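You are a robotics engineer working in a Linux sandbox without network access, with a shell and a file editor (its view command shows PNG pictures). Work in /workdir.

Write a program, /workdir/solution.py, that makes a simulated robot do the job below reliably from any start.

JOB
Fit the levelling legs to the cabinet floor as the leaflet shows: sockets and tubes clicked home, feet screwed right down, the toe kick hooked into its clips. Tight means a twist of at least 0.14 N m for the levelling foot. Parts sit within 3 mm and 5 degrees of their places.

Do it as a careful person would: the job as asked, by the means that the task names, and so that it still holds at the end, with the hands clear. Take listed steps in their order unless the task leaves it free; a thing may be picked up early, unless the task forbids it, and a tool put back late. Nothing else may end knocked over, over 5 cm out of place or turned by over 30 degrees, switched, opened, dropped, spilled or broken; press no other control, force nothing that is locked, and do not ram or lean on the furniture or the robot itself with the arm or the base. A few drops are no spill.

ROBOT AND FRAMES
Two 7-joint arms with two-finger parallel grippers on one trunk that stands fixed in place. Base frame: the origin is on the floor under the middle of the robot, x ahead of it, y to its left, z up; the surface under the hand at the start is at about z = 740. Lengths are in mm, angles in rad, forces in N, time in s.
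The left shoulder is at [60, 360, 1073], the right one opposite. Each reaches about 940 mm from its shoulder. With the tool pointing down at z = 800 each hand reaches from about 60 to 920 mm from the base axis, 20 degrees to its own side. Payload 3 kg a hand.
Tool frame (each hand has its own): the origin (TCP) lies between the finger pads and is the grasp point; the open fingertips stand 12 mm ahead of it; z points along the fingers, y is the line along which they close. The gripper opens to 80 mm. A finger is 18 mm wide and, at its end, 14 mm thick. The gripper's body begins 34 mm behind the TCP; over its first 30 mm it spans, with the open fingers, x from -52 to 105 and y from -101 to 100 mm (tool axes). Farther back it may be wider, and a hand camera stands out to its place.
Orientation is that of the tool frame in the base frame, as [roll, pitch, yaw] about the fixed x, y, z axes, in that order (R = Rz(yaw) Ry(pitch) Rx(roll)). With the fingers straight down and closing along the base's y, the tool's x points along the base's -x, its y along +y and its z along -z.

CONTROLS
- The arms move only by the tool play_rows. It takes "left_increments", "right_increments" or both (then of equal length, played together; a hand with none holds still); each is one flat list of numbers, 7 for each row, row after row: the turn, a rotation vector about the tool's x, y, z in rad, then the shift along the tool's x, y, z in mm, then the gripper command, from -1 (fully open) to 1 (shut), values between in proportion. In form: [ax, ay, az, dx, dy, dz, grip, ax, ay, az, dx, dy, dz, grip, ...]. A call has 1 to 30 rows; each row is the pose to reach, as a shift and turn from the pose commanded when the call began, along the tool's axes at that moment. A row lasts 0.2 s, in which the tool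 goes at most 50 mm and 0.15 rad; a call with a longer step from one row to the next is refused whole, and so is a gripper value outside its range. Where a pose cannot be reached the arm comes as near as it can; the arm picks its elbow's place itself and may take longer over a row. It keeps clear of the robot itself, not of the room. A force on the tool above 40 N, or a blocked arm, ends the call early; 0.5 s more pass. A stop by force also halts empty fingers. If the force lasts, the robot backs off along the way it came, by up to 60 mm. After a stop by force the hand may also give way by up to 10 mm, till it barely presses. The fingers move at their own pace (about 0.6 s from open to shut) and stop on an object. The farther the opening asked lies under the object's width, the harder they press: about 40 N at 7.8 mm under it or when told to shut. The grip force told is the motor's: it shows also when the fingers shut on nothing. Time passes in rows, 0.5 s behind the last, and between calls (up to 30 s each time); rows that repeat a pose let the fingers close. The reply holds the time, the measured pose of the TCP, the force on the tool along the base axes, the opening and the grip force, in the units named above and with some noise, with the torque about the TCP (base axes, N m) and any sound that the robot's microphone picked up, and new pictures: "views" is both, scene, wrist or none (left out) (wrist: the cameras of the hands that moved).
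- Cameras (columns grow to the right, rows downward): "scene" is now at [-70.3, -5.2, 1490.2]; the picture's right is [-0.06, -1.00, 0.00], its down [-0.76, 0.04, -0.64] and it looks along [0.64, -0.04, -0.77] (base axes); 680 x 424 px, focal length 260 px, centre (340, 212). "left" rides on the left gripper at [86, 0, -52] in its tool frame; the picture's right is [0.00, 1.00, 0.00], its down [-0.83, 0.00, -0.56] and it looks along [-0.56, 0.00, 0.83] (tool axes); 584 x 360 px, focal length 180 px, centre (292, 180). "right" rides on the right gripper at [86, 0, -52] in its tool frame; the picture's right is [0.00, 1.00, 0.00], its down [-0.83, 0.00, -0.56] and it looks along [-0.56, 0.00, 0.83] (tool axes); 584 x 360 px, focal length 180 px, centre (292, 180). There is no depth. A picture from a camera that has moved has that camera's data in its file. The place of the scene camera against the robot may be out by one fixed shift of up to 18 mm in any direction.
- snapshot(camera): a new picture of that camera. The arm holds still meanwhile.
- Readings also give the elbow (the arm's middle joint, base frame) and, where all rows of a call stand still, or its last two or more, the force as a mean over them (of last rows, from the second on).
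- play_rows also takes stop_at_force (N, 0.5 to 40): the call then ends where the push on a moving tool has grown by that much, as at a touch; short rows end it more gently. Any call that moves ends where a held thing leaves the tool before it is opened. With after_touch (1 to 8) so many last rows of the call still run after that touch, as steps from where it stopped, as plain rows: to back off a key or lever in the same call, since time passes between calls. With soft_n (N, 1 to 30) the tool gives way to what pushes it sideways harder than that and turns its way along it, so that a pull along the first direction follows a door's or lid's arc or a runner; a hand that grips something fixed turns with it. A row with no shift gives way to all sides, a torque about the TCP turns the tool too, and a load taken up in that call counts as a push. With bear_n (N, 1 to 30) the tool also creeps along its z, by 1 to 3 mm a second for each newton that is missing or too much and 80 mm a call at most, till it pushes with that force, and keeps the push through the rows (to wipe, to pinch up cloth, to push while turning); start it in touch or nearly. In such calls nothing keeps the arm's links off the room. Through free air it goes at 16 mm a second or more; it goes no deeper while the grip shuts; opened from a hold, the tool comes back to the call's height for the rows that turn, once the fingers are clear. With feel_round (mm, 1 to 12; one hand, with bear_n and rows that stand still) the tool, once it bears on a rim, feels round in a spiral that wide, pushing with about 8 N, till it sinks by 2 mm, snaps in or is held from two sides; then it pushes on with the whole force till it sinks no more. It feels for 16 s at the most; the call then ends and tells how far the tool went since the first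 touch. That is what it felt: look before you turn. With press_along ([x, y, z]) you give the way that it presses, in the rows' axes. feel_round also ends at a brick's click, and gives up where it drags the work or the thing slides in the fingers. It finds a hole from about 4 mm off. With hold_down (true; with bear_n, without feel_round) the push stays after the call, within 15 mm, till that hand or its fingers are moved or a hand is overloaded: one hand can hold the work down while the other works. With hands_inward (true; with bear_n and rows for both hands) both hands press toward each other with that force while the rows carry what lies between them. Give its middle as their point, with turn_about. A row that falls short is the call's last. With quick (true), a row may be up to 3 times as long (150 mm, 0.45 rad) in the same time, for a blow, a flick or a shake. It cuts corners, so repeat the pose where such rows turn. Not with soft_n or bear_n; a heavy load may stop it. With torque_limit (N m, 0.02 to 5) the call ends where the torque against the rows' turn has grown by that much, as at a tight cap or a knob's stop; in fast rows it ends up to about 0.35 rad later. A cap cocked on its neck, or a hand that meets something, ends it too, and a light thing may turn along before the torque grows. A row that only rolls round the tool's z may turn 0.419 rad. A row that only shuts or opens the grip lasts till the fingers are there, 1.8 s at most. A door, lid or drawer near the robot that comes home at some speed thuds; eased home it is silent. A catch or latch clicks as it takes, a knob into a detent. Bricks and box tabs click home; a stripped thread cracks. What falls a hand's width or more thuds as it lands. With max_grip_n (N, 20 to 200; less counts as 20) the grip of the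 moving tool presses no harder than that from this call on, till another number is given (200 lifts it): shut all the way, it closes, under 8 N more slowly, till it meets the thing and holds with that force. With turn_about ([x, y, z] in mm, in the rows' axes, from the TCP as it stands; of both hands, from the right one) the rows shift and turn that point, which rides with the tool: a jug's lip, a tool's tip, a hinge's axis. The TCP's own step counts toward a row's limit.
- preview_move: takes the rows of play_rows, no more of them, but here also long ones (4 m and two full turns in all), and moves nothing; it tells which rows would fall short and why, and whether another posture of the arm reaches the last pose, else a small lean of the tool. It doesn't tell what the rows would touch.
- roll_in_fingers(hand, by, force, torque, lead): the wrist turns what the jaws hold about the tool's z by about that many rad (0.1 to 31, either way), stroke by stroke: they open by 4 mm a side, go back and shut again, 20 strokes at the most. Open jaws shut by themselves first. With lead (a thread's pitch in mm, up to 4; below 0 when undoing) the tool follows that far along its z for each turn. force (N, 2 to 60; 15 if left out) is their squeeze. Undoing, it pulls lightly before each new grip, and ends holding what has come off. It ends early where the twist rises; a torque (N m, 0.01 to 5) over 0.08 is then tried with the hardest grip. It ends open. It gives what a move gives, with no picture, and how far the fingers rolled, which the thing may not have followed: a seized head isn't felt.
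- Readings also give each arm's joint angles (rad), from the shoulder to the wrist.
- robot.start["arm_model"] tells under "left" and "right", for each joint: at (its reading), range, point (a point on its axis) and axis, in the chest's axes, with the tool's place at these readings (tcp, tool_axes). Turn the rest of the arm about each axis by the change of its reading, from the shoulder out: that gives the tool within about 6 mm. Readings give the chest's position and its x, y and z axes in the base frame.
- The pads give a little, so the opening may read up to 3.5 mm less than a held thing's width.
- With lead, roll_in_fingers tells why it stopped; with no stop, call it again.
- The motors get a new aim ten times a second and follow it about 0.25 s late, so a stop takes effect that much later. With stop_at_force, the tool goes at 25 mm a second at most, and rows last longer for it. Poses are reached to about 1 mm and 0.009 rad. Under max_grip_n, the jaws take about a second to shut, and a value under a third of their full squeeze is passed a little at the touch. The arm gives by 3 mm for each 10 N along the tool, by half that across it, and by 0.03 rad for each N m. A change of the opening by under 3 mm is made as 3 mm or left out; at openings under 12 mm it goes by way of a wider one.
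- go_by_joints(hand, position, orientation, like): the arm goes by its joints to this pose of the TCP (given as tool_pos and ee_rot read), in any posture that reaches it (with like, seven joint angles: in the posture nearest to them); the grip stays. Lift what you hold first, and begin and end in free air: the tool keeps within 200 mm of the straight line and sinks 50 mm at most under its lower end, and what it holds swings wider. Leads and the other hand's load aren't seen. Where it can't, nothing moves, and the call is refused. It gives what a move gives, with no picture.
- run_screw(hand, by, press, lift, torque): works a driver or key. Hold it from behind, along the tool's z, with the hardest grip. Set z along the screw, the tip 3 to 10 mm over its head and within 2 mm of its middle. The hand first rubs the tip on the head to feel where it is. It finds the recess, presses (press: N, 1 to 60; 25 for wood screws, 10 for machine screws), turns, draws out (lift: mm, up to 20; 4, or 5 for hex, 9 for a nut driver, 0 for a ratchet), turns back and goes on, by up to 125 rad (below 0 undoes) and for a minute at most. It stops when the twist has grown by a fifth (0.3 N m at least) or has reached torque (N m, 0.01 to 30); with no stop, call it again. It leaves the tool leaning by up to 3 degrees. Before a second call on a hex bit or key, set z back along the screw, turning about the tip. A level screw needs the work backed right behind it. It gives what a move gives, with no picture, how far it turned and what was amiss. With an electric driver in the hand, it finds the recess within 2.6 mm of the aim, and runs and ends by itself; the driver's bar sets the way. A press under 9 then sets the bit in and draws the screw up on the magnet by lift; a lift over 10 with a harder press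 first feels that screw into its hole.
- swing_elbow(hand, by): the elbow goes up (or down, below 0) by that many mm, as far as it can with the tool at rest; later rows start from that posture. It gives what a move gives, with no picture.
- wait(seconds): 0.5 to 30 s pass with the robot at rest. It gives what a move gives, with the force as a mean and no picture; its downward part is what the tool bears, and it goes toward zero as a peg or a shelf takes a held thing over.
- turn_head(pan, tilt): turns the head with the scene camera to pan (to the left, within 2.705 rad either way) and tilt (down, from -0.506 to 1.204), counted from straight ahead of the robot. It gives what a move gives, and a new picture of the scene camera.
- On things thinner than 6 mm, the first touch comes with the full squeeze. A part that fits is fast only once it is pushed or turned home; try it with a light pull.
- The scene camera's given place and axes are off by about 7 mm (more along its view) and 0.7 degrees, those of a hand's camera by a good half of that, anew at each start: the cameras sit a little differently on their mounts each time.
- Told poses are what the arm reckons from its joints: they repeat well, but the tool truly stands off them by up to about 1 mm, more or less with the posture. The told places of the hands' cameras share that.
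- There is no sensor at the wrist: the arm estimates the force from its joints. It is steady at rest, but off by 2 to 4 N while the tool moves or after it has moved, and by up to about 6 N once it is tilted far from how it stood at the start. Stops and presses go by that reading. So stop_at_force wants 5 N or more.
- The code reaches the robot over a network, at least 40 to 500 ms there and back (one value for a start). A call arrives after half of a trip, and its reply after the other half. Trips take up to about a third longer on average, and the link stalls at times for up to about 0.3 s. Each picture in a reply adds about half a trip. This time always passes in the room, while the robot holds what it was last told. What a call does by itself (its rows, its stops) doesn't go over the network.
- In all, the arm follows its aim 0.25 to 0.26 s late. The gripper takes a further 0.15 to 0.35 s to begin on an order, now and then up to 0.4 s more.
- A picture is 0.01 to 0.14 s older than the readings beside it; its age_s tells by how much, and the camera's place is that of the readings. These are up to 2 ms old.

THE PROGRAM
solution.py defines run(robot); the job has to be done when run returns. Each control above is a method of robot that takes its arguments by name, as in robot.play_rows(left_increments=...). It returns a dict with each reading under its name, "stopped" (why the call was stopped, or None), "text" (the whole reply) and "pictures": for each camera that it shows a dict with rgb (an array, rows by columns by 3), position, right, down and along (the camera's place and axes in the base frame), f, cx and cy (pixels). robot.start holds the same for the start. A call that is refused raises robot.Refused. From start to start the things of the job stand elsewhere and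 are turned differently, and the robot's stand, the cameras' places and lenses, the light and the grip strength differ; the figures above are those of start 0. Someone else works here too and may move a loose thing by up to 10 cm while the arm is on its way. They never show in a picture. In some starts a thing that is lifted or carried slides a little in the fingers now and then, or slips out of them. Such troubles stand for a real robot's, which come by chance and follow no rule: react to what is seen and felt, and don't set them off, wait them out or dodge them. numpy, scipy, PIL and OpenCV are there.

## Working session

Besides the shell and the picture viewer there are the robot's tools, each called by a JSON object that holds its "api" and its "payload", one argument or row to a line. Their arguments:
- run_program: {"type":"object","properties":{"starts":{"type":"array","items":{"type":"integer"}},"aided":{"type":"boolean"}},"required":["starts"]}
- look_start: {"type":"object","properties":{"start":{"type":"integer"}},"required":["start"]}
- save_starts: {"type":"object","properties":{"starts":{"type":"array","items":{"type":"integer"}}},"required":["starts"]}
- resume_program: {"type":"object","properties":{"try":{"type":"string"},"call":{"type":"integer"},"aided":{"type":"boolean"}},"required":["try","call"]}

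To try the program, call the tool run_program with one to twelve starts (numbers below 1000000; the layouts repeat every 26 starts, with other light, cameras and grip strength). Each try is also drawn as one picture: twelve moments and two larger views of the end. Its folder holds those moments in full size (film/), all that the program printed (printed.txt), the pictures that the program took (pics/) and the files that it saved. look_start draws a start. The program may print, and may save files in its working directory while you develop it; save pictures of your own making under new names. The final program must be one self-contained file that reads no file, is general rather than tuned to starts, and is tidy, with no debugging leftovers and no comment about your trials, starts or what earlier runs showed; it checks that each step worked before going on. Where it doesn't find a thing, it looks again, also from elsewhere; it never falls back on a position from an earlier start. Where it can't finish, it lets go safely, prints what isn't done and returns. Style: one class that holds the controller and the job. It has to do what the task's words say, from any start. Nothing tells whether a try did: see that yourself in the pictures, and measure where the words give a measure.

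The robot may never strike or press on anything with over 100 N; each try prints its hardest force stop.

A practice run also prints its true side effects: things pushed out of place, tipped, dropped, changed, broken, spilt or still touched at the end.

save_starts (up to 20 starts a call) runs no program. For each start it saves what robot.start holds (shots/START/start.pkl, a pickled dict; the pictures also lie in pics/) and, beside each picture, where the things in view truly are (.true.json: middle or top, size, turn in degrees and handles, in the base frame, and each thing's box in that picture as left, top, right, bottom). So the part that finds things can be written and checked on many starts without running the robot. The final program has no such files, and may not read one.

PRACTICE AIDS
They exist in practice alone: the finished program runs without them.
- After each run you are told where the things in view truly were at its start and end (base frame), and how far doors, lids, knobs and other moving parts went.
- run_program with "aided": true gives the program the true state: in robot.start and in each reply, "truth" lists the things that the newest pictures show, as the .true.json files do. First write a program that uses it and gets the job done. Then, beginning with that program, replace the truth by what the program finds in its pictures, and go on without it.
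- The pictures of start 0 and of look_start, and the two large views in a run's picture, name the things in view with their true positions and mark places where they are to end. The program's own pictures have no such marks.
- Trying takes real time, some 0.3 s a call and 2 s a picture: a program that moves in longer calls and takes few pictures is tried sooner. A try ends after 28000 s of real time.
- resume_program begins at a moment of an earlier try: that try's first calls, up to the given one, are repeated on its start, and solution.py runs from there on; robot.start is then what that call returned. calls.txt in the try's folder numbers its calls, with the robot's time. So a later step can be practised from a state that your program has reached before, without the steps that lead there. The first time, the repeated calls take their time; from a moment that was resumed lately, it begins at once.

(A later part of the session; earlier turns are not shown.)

```bash
cd /workdir; cat src/a_head* src/b_vision*
```

```text
"""Fit the levelling legs and the toe kick to a cabinet floor, in the order of the leaflet.

The hand cameras are calibrated on the floor panel, the parts are found by fitting their
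outlines, and every grasp is planned against a model of the bench. Lengths are in mm.
"""
from contextlib import suppress
from functools import cache
from itertools import product
from types import SimpleNamespace as Record

import cv2
import numpy as np
from scipy.optimize import least_squares
from scipy.spatial.transform import Rotation

HANDS = ('left', 'right')
SIDE = {'left': 1, 'right': -1}
OTHER = {'left': 'right', 'right': 'left'}
UP = np.array([0.0, 0.0, 1.0])
FINGERS_DOWN = np.diag([-1.0, 1.0, -1.0])
CAMERA_AT = np.array([86.0, 0.0, -52.0])
CAMERA_LOOKS = np.array([-0.563, 0.0, 0.826])

BENCH_Z = 740.0
PANEL_HALF = np.array([140.0, 150.0])
PANEL_THICKNESS = 18.0
CLEAR_Z = 880.0
BACK_OFF = 45.0
LOOK_RISE = 60.0
PICK_COST = 20.0
TIGHT = 0.42
MOST_SURVEYS = 24
HOLES = np.array([[90.0, -100, 0], [90, 100, 0], [-40, -100, 0], [-40, 100, 0]])
HOLE_RADIUS = 7.2
KICK_SEAT = np.array([-87.5, 0.0, 0.0])
POCKET = np.array([33.0, 0.0, 3.0])
NEEDED = {'socket': 4, 'tube': 4, 'clip': 2, 'foot': 4}


class Lost(Exception):
    """A part is not where it was thought to be; the arguments are views of the place."""


class Unfinished(Exception):
    """The job cannot be carried on."""


def thing_at(kind, placed, leg=None, views=(), score=0.0):
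    """A thing on the bench as some views show it; its vote tells how sure it is which end of a tube is open."""
    return Record(kind=kind, pose=placed, leg=leg, views=list(views), score=score, vote=0.0, seen_from=[], tries=0)


def rod(radius, low, high, x=0.0):
    """An upright cylinder as a solid: middle, half sizes and radius."""
    return [x, 0, (low + high) / 2, 0, 0, (high - low) / 2, radius]


def slab(xs, ys, zs):
    """A box as a solid: middle, half sizes and radius."""
    spans = np.array([xs, ys, zs], float)
    return [*spans.mean(1), *np.ptp(spans, axis=1) / 2, 0]


# A part's z points up once it is fitted, and a clip's x points to its pocket. Rests are the tilts
# in degrees at which a part lies still, each with the number of picks it then takes to fit it.
# Holds are rods that the fingers may close on, at certain heights and turns, and slant is how far
# the hand may lean while it fits the part. Entry, rest and home are heights of the part over the
# panel: as it meets its seat, slid in lightly, and finished.
SHAPES = {
    'socket': Record(tone='black', solids=[rod(7, -20.5, -7.5), rod(29, -7.5, -4.5), rod(21.25, -4.5, 20.5)],
                     rests={0: 1, 30: 2, 107: 3, 180: 4},
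                     holds=[(rod(21.25, -1.5, 20.5), (11, 14, 17), [0]), (rod(7, -20.5, -7.5), (-22,), [0])],
                     slant=0, entry=20.5, rest=9.0, home=7.5),
    'tube': Record(tone='black', solids=[rod(15, -36, 36)],
                   rests={0: 1, 90: 2, 180: 3},
                   holds=[(rod(15, -36, 36), (24, 12, 0, -12, -24), [0])],
                   slant=60, entry=64.0, rest=44.0, home=42.0),
    'clip': Record(tone='orange', solids=[rod(19.7, -9, 9), slab((15, 26), (-9.5, 9.5), (-9, 9)),
                                          slab((25.5, 40.3), (-16, 16), (-9, 9))],
                   rests={0: 1},
                   holds=[(rod(30, -9, 9, 10.3), (6, 10), [90, 270]),
                          (rod(19.7, -9, 9), (6, 10), [0, 15, 30, 150, 165, 180, 195, 210, 330, 345])],
                   slant=0, entry=87.0, rest=37.0, home=37.0),
    'foot': Record(tone='grey', solids=[rod(8, -20, 2), rod(13, 2, 7), rod(24.25, 7, 20)],
                   rests={0: 1, 59: 2, 90: 3, 180: 4},
                   holds=[(rod(24.25, 7, 20), (10, 14, 18), [0]), (rod(8, -20, 2), (-13,), [0])],
                   slant=0, entry=98.0, rest=84.0, home=76.0),
    'kick': Record(tone='plain', solids=[slab((-150, 150), (-6, 6), (-46, 46)),
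                                         *[slab((x - 12, x + 12), (6, 16), (1, 9)) for x in (-100, 100)],
                                         *[slab((x - 10, x + 10), (13, 16), (-16, 1)) for x in (-100, 100)]],
                   rests={0: 1}, entry=62.0, rest=46.0, home=46.0),
    'panel': Record(tone='plain', solids=[slab((-140, 140), (-150, 150), (-18, 0))]),
    'rack': Record(tone='wood', solids=[slab((-75, 75), (-75, 75), (-1, 0))],
                   bulk=[slab((-75, 75), (-75, 75), (-30, 0))]),
    'leaflet': Record(tone='white', solids=[slab((0, 320), (-211, 211), (-1, 0))],
                      bulk=[slab((-4, 330), (-215, 215), (-160, 3))]),
    'jig': Record(solids=[slab(sorted((80 * x, 157 * x)), sorted((90 * y, 167 * y)), (-18, -3))
                          for x in (-1, 1) for y in (-1, 1)]),
    'holder': Record(solids=[slab((x - 11, x + 11), (-26, 26), (-52, -28)) for x in (-50, 50)]),
}


# ---------------------------------------------------------------------------- geometry

def unit(v):
    v = np.asarray(v, float)
    return v / (np.linalg.norm(v, axis=-1, keepdims=True) + 1e-12)


def turn(axis, angle):
    return Rotation.from_rotvec(np.asarray(axis, float) * angle).as_matrix()


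def rotvec(matrix):
    return Rotation.from_matrix(matrix).as_rotvec()


def squared(axes):
    """The rotation matrix nearest to three given axes."""
    return Rotation.from_matrix(np.transpose(axes)).as_matrix()


def pose(place=(0, 0, 0), axes=np.eye(3)):
    """A rigid transform as a 4 x 4 matrix."""
    matrix = np.eye(4)
    matrix[:3, :3], matrix[:3, 3] = axes, place
    return matrix


OVER = pose(axes=turn([0, 1, 0], np.pi))
SPINS = np.array([pose(axes=turn(UP, spin)) for spin in np.arange(24) * np.pi / 12])


def apply(matrix, points):
    return np.asarray(points, float) @ matrix[:3, :3].T + matrix[:3, 3]


def carried(matrices, points):
    """The same points under each of several transforms."""
    matrices = matrices.astype(np.float32)
    return np.swapaxes(matrices[:, :3, :3] @ points.T.astype(np.float32) + matrices[:, :3, 3:], 1, 2)


def shifted(matrix, by):
    moved = matrix.copy()
    moved[..., :3, 3] += by
    return moved


def apart(first, second):
    """The distance between two poses, and the angle between their z axes in degrees."""
    return np.linalg.norm(first[:3, 3] - second[:3, 3]), tilt(np.linalg.inv(first) @ second)


def heading(vector):
    return np.arctan2(vector[1], vector[0])


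def tilt(matrix):
    """The angle of the z axis from upright, in degrees."""
    return np.degrees(np.arccos(np.clip(matrix[..., 2, 2], -1, 1)))


def tool_axes(yaw, pitch=0.0):
    """Fingers down with the camera looking toward yaw; pitch swings the fingers that way."""
    return turn(UP, yaw) @ turn([0, 1, 0], -pitch) @ FINGERS_DOWN


KICK_HOLDS = np.array([pose([-30, 0, 34], tool_axes(0)), pose([30, 0, 34], tool_axes(np.pi))])


def looking_at(target, distance, yaw=0.0, pitch=0.0):
    """The tool pose that puts a target in the middle of the hand's picture."""
    axes = tool_axes(yaw, pitch)
    return pose(target - axes @ (CAMERA_AT + distance * CAMERA_LOOKS), axes)


def circle(radius, z, count=40):
    angle = np.arange(count) * 2 * np.pi / count
    return np.column_stack([radius * np.cos(angle), radius * np.sin(angle), np.full(count, z)])


def grid(*spans):
    return np.stack(np.meshgrid(*spans, indexing='ij'), -1).reshape(-1, len(spans)).astype(float)


def corners(solid):
    """Points whose convex hull is the solid."""
    if solid[6]:
        return np.vstack([circle(solid[6], -solid[5]), circle(solid[6], solid[5])]) + solid[:3]
    return grid([-1, 1], [-1, 1], [-1, 1]) * solid[3:6] + solid[:3]


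@cache
def pieces(kind):
    return [corners(solid) for solid in SHAPES[kind].solids]


@cache
def bulk(kind):
    """The solids that a hand must keep out of."""
    return np.array(getattr(SHAPES[kind], 'bulk', SHAPES[kind].solids))


@cache
def bulk_corners(kind):
    return np.vstack([corners(solid) for solid in bulk(kind)])


def distance(solids, points):
    """The signed distance of points from the nearest of some solids."""
    gaps = np.full(points.shape[:-1], np.inf)
    for solid in solids:
        x, y, z = np.moveaxis(abs(points - solid[:3]) - solid[3:6], -1, 0)
        flat = np.hypot(np.maximum(x, 0), np.maximum(y, 0)) + np.minimum(np.maximum(x, y), 0) - solid[6]
        gaps = np.minimum(gaps, np.hypot(np.maximum(flat, 0), np.maximum(z, 0)) + np.minimum(np.maximum(flat, z), 0))
    return gaps


def levelled(placed):
    """The same pose of a round part, turned about its axis till its y is level."""
    axis = placed[:3, 2]
    across = unit(np.cross(UP, axis)) if abs(axis[2]) < 0.9999 else unit(np.cross(axis, [1, 0, 0]))
    return pose(placed[:3, 3], np.column_stack([np.cross(across, axis), across, axis]))


def spun(placed):
    """The poses that a round part may as well be said to have."""
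    return levelled(placed) @ SPINS


def mouths(tube):
    """The poses of a tube's open end and of its closed one, with z pointing outward."""
    return tube @ pose(36 * UP), tube @ OVER @ pose(36 * UP)


def resting(kind, degrees, yaw, place):
    """The pose of a part that lies on a place with its top tilted toward yaw."""
    axes = turn(UP, yaw) @ turn([0, 1, 0], np.radians(degrees))
    return pose(place - UP * (np.vstack(pieces(kind)) @ axes[2]).min(), axes)


def taper(low, high):
    """The corners of a tapering block between two rectangles (z, x span, y span)."""
    return np.vstack([grid(xs, ys, [z]) for z, xs, ys in (low, high)])


def finger_blocks(opening):
    """The fingers as convex blocks in the tool's frame."""
    face = opening / 2
    tip = taper((12, (-9, 9), (face, face + 14)), (-8, (-9, 9), (face, face + 15)))
    shank = taper((-8, (-9, 9), (face + 2, face + 15)), (-34, (-12, 12), (face + 6, face + 31)))
    return [block * [1, side, 1] for block in (tip, shank) for side in (1, -1)]


BODY_BLOCKS = [
    taper((-34, (-21, 21), (-100, 100)), (-100, (-32, 32), (-102, 102))),
    taper((-42, (-53, -30), (-17, 17)), (-85, (-53, -30), (-17, 17))),
    taper((-44, (88, 99), (-22, 22)), (-86, (72, 116), (-22, 22))),
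    taper((-64, (26, 76), (-15, 15)), (-100, (30, 90), (-15, 15))),
    taper((-100, (-44, 44), (-44, 44)), (-200, (-46, 46), (-46, 46))),
]


def skin(block, spacing):
    """Points over the surface of a block of eight corners."""
    cube = block.reshape(2, 2, 2, 3)
    lengths = [np.linalg.norm(np.diff(cube, axis=k), axis=-1).max() for k in range(3)]
    shares = grid(*[np.linspace(0, 1, int(np.ceil(length / spacing)) + 1) for length in lengths])
    shares = shares[((shares == 0) | (shares == 1)).any(1)]
    return np.einsum('ni,nj,nk,ijkl->nl', *[np.column_stack([1 - s, s]) for s in shares.T], cube)


@cache
def skin_of(kind):
    """Points over a thing in its own frame."""
    return np.vstack([piece if len(piece) > 8 else skin(piece, 15) for piece in pieces(kind)])


@cache
def hand_points(opening):
    """Points over the hand in the tool's frame."""
    spacings = [7] * 4 + [15, 17, 15, 17, 30]
    return np.vstack([skin(block, step) for block, step in zip(finger_blocks(opening) + BODY_BLOCKS, spacings)])


def rests_for(kind, tool, width):
    """The ways to leave a part that is held so, the best first."""
    points, found = apply(tool, hand_points(width + 6)), []
    for (rest, picks), side in product(SHAPES[kind].rests.items(), (1, -1)):
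        lying = resting(kind, side * rest, 0, np.zeros(3))
        lean = 180 - tilt(lying @ tool)
        if lean < 66 and apply(lying, points)[:, 2].min() > 4 and (side > 0 or rest % 180):
            found.append(Record(pose=lying, picks=picks, cost=PICK_COST * picks + (lean / 40) ** 2))
    return sorted(found, key=lambda rest: rest.cost)


@cache
def grips(kind):
    """The ways to hold a part: the tool in its frame, the rests it can be left in, and the picks still to come."""
    found = []
    holds = [(np.array(solid), *way) for solid, heights, spins in SHAPES[kind].holds for way in product(heights, spins)]
    for (solid, height, spin), slant, back in product(holds, range(-170, 181, 10), (0, 4, 7)):
        axes = tool_axes(np.radians(spin), np.radians(slant))
        tool, width = pose([solid[0], 0, height] - back * axes[:, 2], axes), 2 * solid[6]
        line = apply(np.linalg.inv(tool), solid[:3] + np.outer(np.arange(0.5 - solid[5], solid[5]), UP))
        contact = ((abs(line[:, 0]) < 8) & (abs(line[:, 2] - 2) < 9)).sum()
        rubs = distance(bulk(kind), apply(tool, hand_points(width + 6))).min() < 1.2
        rests = [] if contact < 9 or rubs or (back and slant % 180 == 0) else rests_for(kind, tool, width)
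        if rests:
            cost = max(0, 16 - contact) / 4 + 100 / width + max(0, abs(height - solid[2]) - 12) / 8
            fits = height >= 10 and abs(slant) <= SHAPES[kind].slant
            found.append(Record(tool=tool, width=width, rests=rests, cost=cost, rough=False,
                                picks=0 if fits else rests[0].picks))
    return found


def rough_grips(kind, placed):
    """Pinches of any sort on a part as it lies, for one that is too hemmed in for a proper grip."""
    inside = grid(*[np.arange(-42, 43, 2)] * 3)
    inside, found = inside[distance(bulk(kind), inside) < 0], []
    yaws = heading(placed[:3, 0 if kind == 'clip' else 2]) + np.arange(24) * np.pi / 12
    for yaw, pitch in product(yaws, np.radians(range(-40, 41, 10))):
        middle = np.linalg.inv(placed) @ pose(apply(placed, inside.mean(0)), tool_axes(yaw, pitch))
        points = apply(np.linalg.inv(middle), inside)
        for ahead, higher in product((-12, -6, 0, 6, 12), (4, 7, 10, 13)):
            shift = tool_axes(yaw, pitch).T @ (ahead * turn(UP, yaw)[:, 0] + higher * UP)
            x, y, z = (points - shift).T
            swept, padded = y[(abs(x) < 11) & (z < 14)], y[(abs(x) < 7) & (abs(z - 1) < 8)]
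            if len(padded) > 300 and np.ptp(swept) - np.ptp(padded) < 4 and np.ptp(swept) < 69:
                tool = middle @ pose(shift + [0, (swept.min() + swept.max()) / 2, 0])
                found.append(Record(tool=tool, width=4.0 * round(np.ptp(swept) / 4 + 0.8), rough=True,
                                    cost=1000 / len(padded) + abs(x.mean()) / 4))
    return found


# ---------------------------------------------------------------------------- pictures

def project(view, points):
    seen = (points - view.place) @ view.axes
    return seen[..., :2] / np.maximum(seen[..., 2:], 1.0) * view.f + view.centre


def sample(image, pixels):
    """Bilinear samples, from 0 to 1, of an image of bytes at an array of pixel positions; zero outside it."""
    flat = pixels.reshape(-1, 2).astype(np.float32)
    padded = np.concatenate([flat, np.zeros((-len(flat) % 512 or 512, 2), np.float32)])
    values = cv2.remap(image, padded.reshape(-1, 512, 2), None, cv2.INTER_LINEAR) / np.float32(255)
    return values.reshape((-1,) + image.shape[2:])[:len(flat)].reshape(pixels.shape[:-1] + image.shape[2:])


def as_bytes(values):
    return np.round(255 * np.clip(values, 0, 1)).astype(np.uint8)


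def ramp(values, zero, one):
    return np.clip((values - zero) / (one - zero), 0, 1)


def cover(view, blocks, grow=0):
    """The pixels that convex blocks cover, as a mask of bytes."""
    mask = np.zeros(view.raw.shape[:2], np.uint8)
    for block in blocks:
        hull = cv2.convexHull(np.round(project(view, block) * 8).astype(np.int32))
        cv2.fillConvexPoly(mask, hull, 255, shift=3)
    return cv2.dilate(mask, np.ones((2 * grow + 1,) * 2))


def placed_pieces(kind, placed):
    return [apply(placed, piece) for piece in pieces(kind)]


def screened(view, things):
    """The view with whatever some things cover taken as unseen."""
    covered = cover(view, [piece for thing in things for piece in placed_pieces(thing.kind, thing.pose)], 3)
    return Record(**{**vars(view), 'visible': view.visible & ~covered})


def tones_of(rgb, neutral):
    """How much each pixel looks like each material; neutral marks the grey panel, whose colour counts as 1."""
    red, green, blue = cv2.GaussianBlur(rgb, (0, 0), 0.9).transpose(2, 0, 1)
    light, warmth = (red + green + blue) / 3, (red - blue) / (red + blue + 0.2)
    plain = ramp(warmth, 0.22, 0.10)
    bluish = np.where(neutral, ramp(cv2.GaussianBlur(warmth, (0, 0), 1.0), -0.003, -0.022), ramp(warmth, 0.13, 0.02))
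    tones = {'plain': plain * ramp(light, 0.15, 0.35),
             'black': plain * np.where(neutral, ramp(light, 0.7, 0.25), ramp(light, 0.85, 0.42)),
             'grey': bluish * ramp(light, 0.25, 0.5),
             'orange': ramp((red - green) / (red + green + 0.1), 0.17, 0.29),
             'wood': (1 - plain) * ramp(blue, 0.3, 0.7),
             'white': plain * ramp(light, 0.9, 1.4),
             'blue': blue / 1.3}
    return {name: as_bytes(tone) for name, tone in tones.items()}


def outline(view, kind, placed, spacing=2.0):
    """Points on the outline of a thing as the view sees it, and their outward normals in the picture."""
    hulls = []
    for points in placed_pieces(kind, placed):
        pixels = project(view, points)
        order = cv2.convexHull(pixels.astype(np.float32), returnPoints=False)[:, 0]
        sides = np.roll(pixels[order], -1, 0) - pixels[order]
        hulls.append((points[order], pixels[order], sides, unit(sides[:, ::-1] * [1, -1])))
    found = []
    for hull in hulls:
        points, _, sides, normals = hull
        lengths = np.linalg.norm(sides, axis=1) + 1e-9
        ends = np.cumsum(lengths)
        along = np.arange(0, ends[-1], max(spacing, ends[-1] / 400))
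        k = np.searchsorted(ends, along)
        spots = points[k] + (np.roll(points, -1, 0) - points)[k] * (1 - (ends[k] - along) / lengths[k])[:, None]
        free = (spots - view.place) @ view.axes[:, 2] > 20
        for other in hulls:
            if other is not hull:
                free &= (project(view, spots) @ other[3].T - (other[1] * other[3]).sum(1)).max(1) > 0
        found.append(np.hstack([spots, normals[k]])[free])
    found = np.vstack(found)
    return found[:, :3], found[:, 3:]


def edges(view, tone, pixels, normals, reach):
    """How far out along each normal the best edge lies, and where that is a clear, visible one.

    An edge counts for the fall in a material's tone across it, and for any contrast that runs its way.
    """
    offsets = np.arange(-reach - 2, reach + 2.1, 0.25)
    line, at = pixels[:, None] + normals[:, None] * offsets[:, None], offsets[2:-2]
    profile, colours = sample(tone, line), sample(view.rgb, line)
    along = normals[:, None, ::-1] * [1, -1]
    change = np.linalg.norm(colours[:, :-4] - colours[:, 4:], axis=2)
    drift = np.linalg.norm(sample(view.rgb, line[:, 2:-2] + along) - sample(view.rgb, line[:, 2:-2] - along), axis=2)
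    contrast = np.clip((change - 0.75 * drift) / (colours[:, 2:-2].mean(2) + 0.1), 0, 0.5)
    strength = profile[:, :-4] - profile[:, 4:] + 0.6 * contrast
    peak = (strength * (1 - 0.4 * (at / reach) ** 2))[:, 6:-6].argmax(1) + 6
    near = abs(at - at[peak][:, None]) < 1.6
    weight = np.clip(change * near - 0.6 * (change * near).max(1, keepdims=True), 0, None) + 1e-9 * near
    hidden = ((sample(view.visible, line)[:, 2:-2] < 0.99) & near).any(1)
    return (weight * at).sum(1) / weight.sum(1), (strength[np.arange(len(peak)), peak] > 0.12) & ~hidden


def fit_outline(views, kind, placed, slack, reaches, expected=None, frame=None):
    """The pose whose outline lies on the edges in the views, and the share of the outline that does.

    Slack is how far it may be from the expected pose, along and about the axes of a frame.
    Both are the first guess unless given.
    """
    expected = placed if expected is None else expected
    frame = expected if frame is None else frame
    into, stiffness, share = np.linalg.inv(frame), np.diag(1 / np.asarray(slack, float) ** 2), 0.0
    for reach in reaches:
        rows, misses, seen = [np.zeros((0, 6))], [np.zeros(0)], 0
        for view in views:
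            points, normals = outline(view, kind, placed)
            pixels = project(view, points)
            shown = sample(view.visible, pixels) > 0.99
            if shown.sum() < 8:
                continue
            points, normals, pixels = points[shown], normals[shown], pixels[shown]
            depth = (points - view.place) @ view.axes[:, 2:]
            zoom = np.clip(200 / np.median(depth), 1, 2.2)
            offset, clear = edges(view, view.tones[SHAPES[kind].tone], pixels, normals, reach * zoom)
            pull = np.column_stack([normals * view.f, -((pixels - view.centre) * normals).sum(1)]) / depth / zoom
            pull = pull @ view.axes.T @ frame[:3, :3]
            rows.append(np.hstack([pull, np.cross(apply(into, points), pull)])[clear])
            misses.append(offset[clear] / zoom)
            seen += len(points)
        rows, misses = np.vstack(rows), np.concatenate(misses)
        moved = into @ placed @ np.linalg.inv(expected) @ frame
        moved, step = np.concatenate([moved[:3, 3], rotvec(moved[:3, :3])]), np.zeros(6)
        for scale in (reach, 0.4 * reach, 0.25 * reach):
            weight = 1 / (1 + ((misses - rows @ step) / scale) ** 2) ** 2
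            step = np.linalg.solve(rows.T * weight @ rows + stiffness, rows.T @ (weight * misses) - stiffness @ moved)
        placed = frame @ pose(step[:3], turn(step[3:], 1)) @ into @ placed
        share = (abs(misses - rows @ step) < 0.9).sum() / max(seen, 20)
    return placed, share


def fit_lying(views, kind, placed, play, reaches):
    """Like fit_outline for a loose part with some play along x, y and z; it lies in a rest if the views allow."""
    lean = 0.02 * play[0]
    placed, share = fit_outline(views, kind, placed, [*play, lean, lean, lean], reaches, frame=pose(placed[:3, 3]))
    odd = min((rest - tilt(placed) for rest in SHAPES[kind].rests), key=abs)
    if abs(odd) < 12:
        even = pose(placed[:3, 3], turn(levelled(placed)[:3, 1], np.radians(odd)) @ placed[:3, :3])
        even, most = fit_outline(views, kind, even, [*play, 1e-4, 1e-4, lean], (2, 2), frame=pose(even[:3, 3]))
        if most > share - 0.05:
            return even, most
    return placed, share


def fit_held(view, kind, expected):
    """Like fit_outline for a part in the fingers, which may have shifted or pivoted a little between the pads."""
    slack, fits = [0.6, 0.1, 0.6, 0.003, 0.03, 0.05 if kind == 'clip' else 0.003], []
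    for x, z, lean in sorted(grid([-6, 0, 6], [-6, 0, 6], [-0.3, 0, 0.3]), key=lambda slip: abs(slip) @ [1, 1, 25]):
        placed = view.tool @ pose([x, 0, z], turn([0, 1, 0], lean)) @ np.linalg.inv(view.tool) @ expected
        placed = fit_outline([view], kind, placed, slack, (7, 5, 3), frame=view.tool)[0]
        placed, share = fit_outline([view], kind, placed, slack, (2, 2), expected, view.tool)
        fits.append((placed, share - np.dot(apart(placed, expected), [0.015, 0.004])))
        if fits[-1][1] > 0.65:
            break
    return max(fits, key=lambda fit: fit[1])


def best_shift(views, kind, placed, shifts, width):
    """The shifted pose with the most contrast across its outline, and that contrast."""
    total, count = np.zeros(len(shifts)), 0
    for view in views:
        points, normals = outline(view, kind, placed, 4.0)
        pixels = project(view, points + shifts[:, None])
        across = normals * width * view.f / np.linalg.norm(points - view.place, axis=1, keepdims=True)
        inner, outer = (sample(view.tones[SHAPES[kind].tone], pixels + side * across) for side in (-1, 1))
        shown = sample(view.visible, pixels - across) * sample(view.visible, pixels + across)
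        total += ((inner - outer) * shown).sum(1)
        count += shown.sum(1)
    contrast = total / (count + 0.2 * np.max(count) + 10)
    return shifted(placed, shifts[contrast.argmax()]), contrast.max()


def aim_view(view, mount):
    """Set the view's true place and axes from the told ones and the error of the camera's mount."""
    view.place = view.told[:3, 3] + view.told[:3, :3] @ mount[:3]
    view.axes = view.told[:3, :3] @ turn(mount[3:], 1)


def panel_marks(panel):
    """Points on the rims of the holes and the panel's edges, and neighbours along and outward."""
    rim, run = circle(1, 0, 20), np.linspace(-0.95, 0.95, 25)[:, None]
    points, outward = [hole + HOLE_RADIUS * rim for hole in HOLES], [-rim] * 4
    for side in circle(1, 0, 4):
        points.append((side + run * np.cross(UP, side)) * [*PANEL_HALF, 0])
        outward.append(np.tile(side, (len(run), 1)))
    points, outward = np.vstack(points), np.vstack(outward)
    return [apply(panel, points + 0.1 * step) for step in (0, np.cross(UP, outward), outward)]


def fit_panel(views, panel, mount, mount_slack, reaches):
    """The panel's pose and the camera's mount that agree best with the views, and the share of edges that fit."""
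    def level(values):
        return pose(values[:3], turn(UP, values[3]))

    def misses(values, found):
        points = panel_marks(level(values))[0]
        parts = [(values - start) / slack]
        for view, (pixels, normals, clear) in zip(views, found):
            aim_view(view, values[4:])
            parts.append(((project(view, points[clear]) - pixels[clear]) * normals[clear]).sum(1))
        return np.concatenate(parts)

    start = np.concatenate([panel[:3, 3], [heading(panel[:3, 0])], mount])
    slack = np.concatenate([[30, 30, 3 if mount_slack > 0.5 else 0.02, 0.3], mount_slack * np.repeat([8, 0.01], 3)])
    values = start
    for reach in reaches:
        found = []
        for view in views:
            aim_view(view, values[4:])
            pixels, along, outward = (project(view, points) for points in panel_marks(level(values)))
            normals = unit((along - pixels)[:, ::-1] * [1, -1])
            normals *= np.sign(((outward - pixels) * normals).sum(1, keepdims=True))
            offset, clear = edges(view, view.tones['blue'], pixels, normals, reach)
            found.append((pixels + normals * offset[:, None], normals, clear))
        result = least_squares(misses, values, args=(found,), loss='cauchy', f_scale=0.15 * reach, x_scale=slack)
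        values = result.x
    return level(values), values[4:], np.mean(abs(misses(values, found)) < 0.7)


def best_views(views, place, count):
    """The views that show the most of the space round a place, from nearest and most nearly above."""
    def worth(view):
        shown = sample(view.visible, project(view, place + np.vstack([circle(30, 0, 12), circle(12, 0, 6)]))).mean()
        ray = view.place - place
        return (shown - 0.4) * unit(ray)[2] / max(np.linalg.norm(ray), 200)

    return [view for view in sorted(views, key=worth, reverse=True)[:count] if worth(view) > 0]


def blobs(views, tone, low, high):
    """Places between two corners of the bench where all views agree that there is a material."""
    xs, ys = np.arange(low[0], high[0], 4.0), np.arange(low[1], high[1], 4.0)
    evidence = np.zeros((len(xs), len(ys)), np.float32)
    for level in (BENCH_Z + 15, BENCH_Z + 33, BENCH_Z + 50):
        marks = sum(sample(np.dstack([view.tones[tone] & view.visible, view.visible]),
                           project(view, grid(xs, ys, [level]))) for view in views)
        share = (marks[:, 0] / (marks[:, 1] + 0.2)).reshape(evidence.shape)
        evidence = np.maximum(evidence, cv2.GaussianBlur(share, (0, 0), 1.6))
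    found = []
    while evidence.max() > 0.5 and len(found) < 24:
        i, k = np.unravel_index(evidence.argmax(), evidence.shape)
        found.append(np.array([xs[i], ys[k], BENCH_Z]))
        cv2.circle(evidence, (int(k), int(i)), 9, 0, -1)
    return found


def filled(views, kind, placed, taken=()):
    """How much of a part's picture has its material and is not explained by the parts taken."""
    good = area = 0
    for view in views:
        mask = cover(view, placed_pieces(kind, placed)) & view.visible
        others = cover(view, [piece for part in taken for piece in placed_pieces(part.kind, part.pose)])
        good += (mask & ~others & view.tones[SHAPES[kind].tone]).sum()
        area += mask.sum()
    return good / (area + 255)


def alike(kind, parts):
    """Those of some parts that have the same colour as a kind."""
    return [part for part in parts if SHAPES[part.kind].tone == SHAPES[kind].tone]


def guesses_at(views, kind, place):
    """The best fits of a kind of part, lying in any way near a place, on the bench or on a board."""
    shifts, fits = grid(np.arange(-20, 21, 4), np.arange(-20, 21, 4), [0, 18]), []
    for rest in SHAPES[kind].rests:
        if kind == 'tube' and rest == 180:
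            continue
        span = np.pi if kind == 'tube' else 2 * np.pi
        yaws = [0] if rest % 180 == 0 and kind != 'clip' else np.arange(12) * span / 12
        rough = [best_shift(views[:3], kind, resting(kind, rest, yaw, place), shifts, 3) for yaw in yaws]
        for placed, contrast in sorted(rough, key=lambda entry: -entry[1])[:2]:
            if contrast > 0.2:
                placed = fit_lying(views, kind, placed, [20, 20, 0.1], (6, 5, 4))[0]
                fits.append(fit_lying(views, kind, placed, [20, 20, 20], (4, 3, 2, 2)))
    return [thing_at(kind, placed, None, views, share * filled(views, kind, placed)) for placed, share in fits]


def bore_shows(view, mouth):
    """Above zero where the view shows a dark bore in a tube's end, below where it shows the end closed."""
    rim = project(view, apply(mouth, circle(12, 0, 24)))
    if unit(view.place - mouth[:3, 3]) @ mouth[:3, 2] < 0.25 or sample(view.visible, rim).min() < 0.99:
        return 0.0
    core = project(view, apply(mouth, np.vstack([circle(radius, 0, 12) for radius in (2, 4, 6)])))
    depth = (np.median(sample(view.rgb, rim)) + 0.005) / (np.percentile(sample(view.rgb, core), 30) + 0.005)
    size = min(cv2.minAreaRect(rim.astype(np.float32))[1])
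    return (ramp(size, 7, 12) + ramp(size, 16, 24)) * np.clip(2 * np.log(depth / 2.6), -1, 1.5)
```

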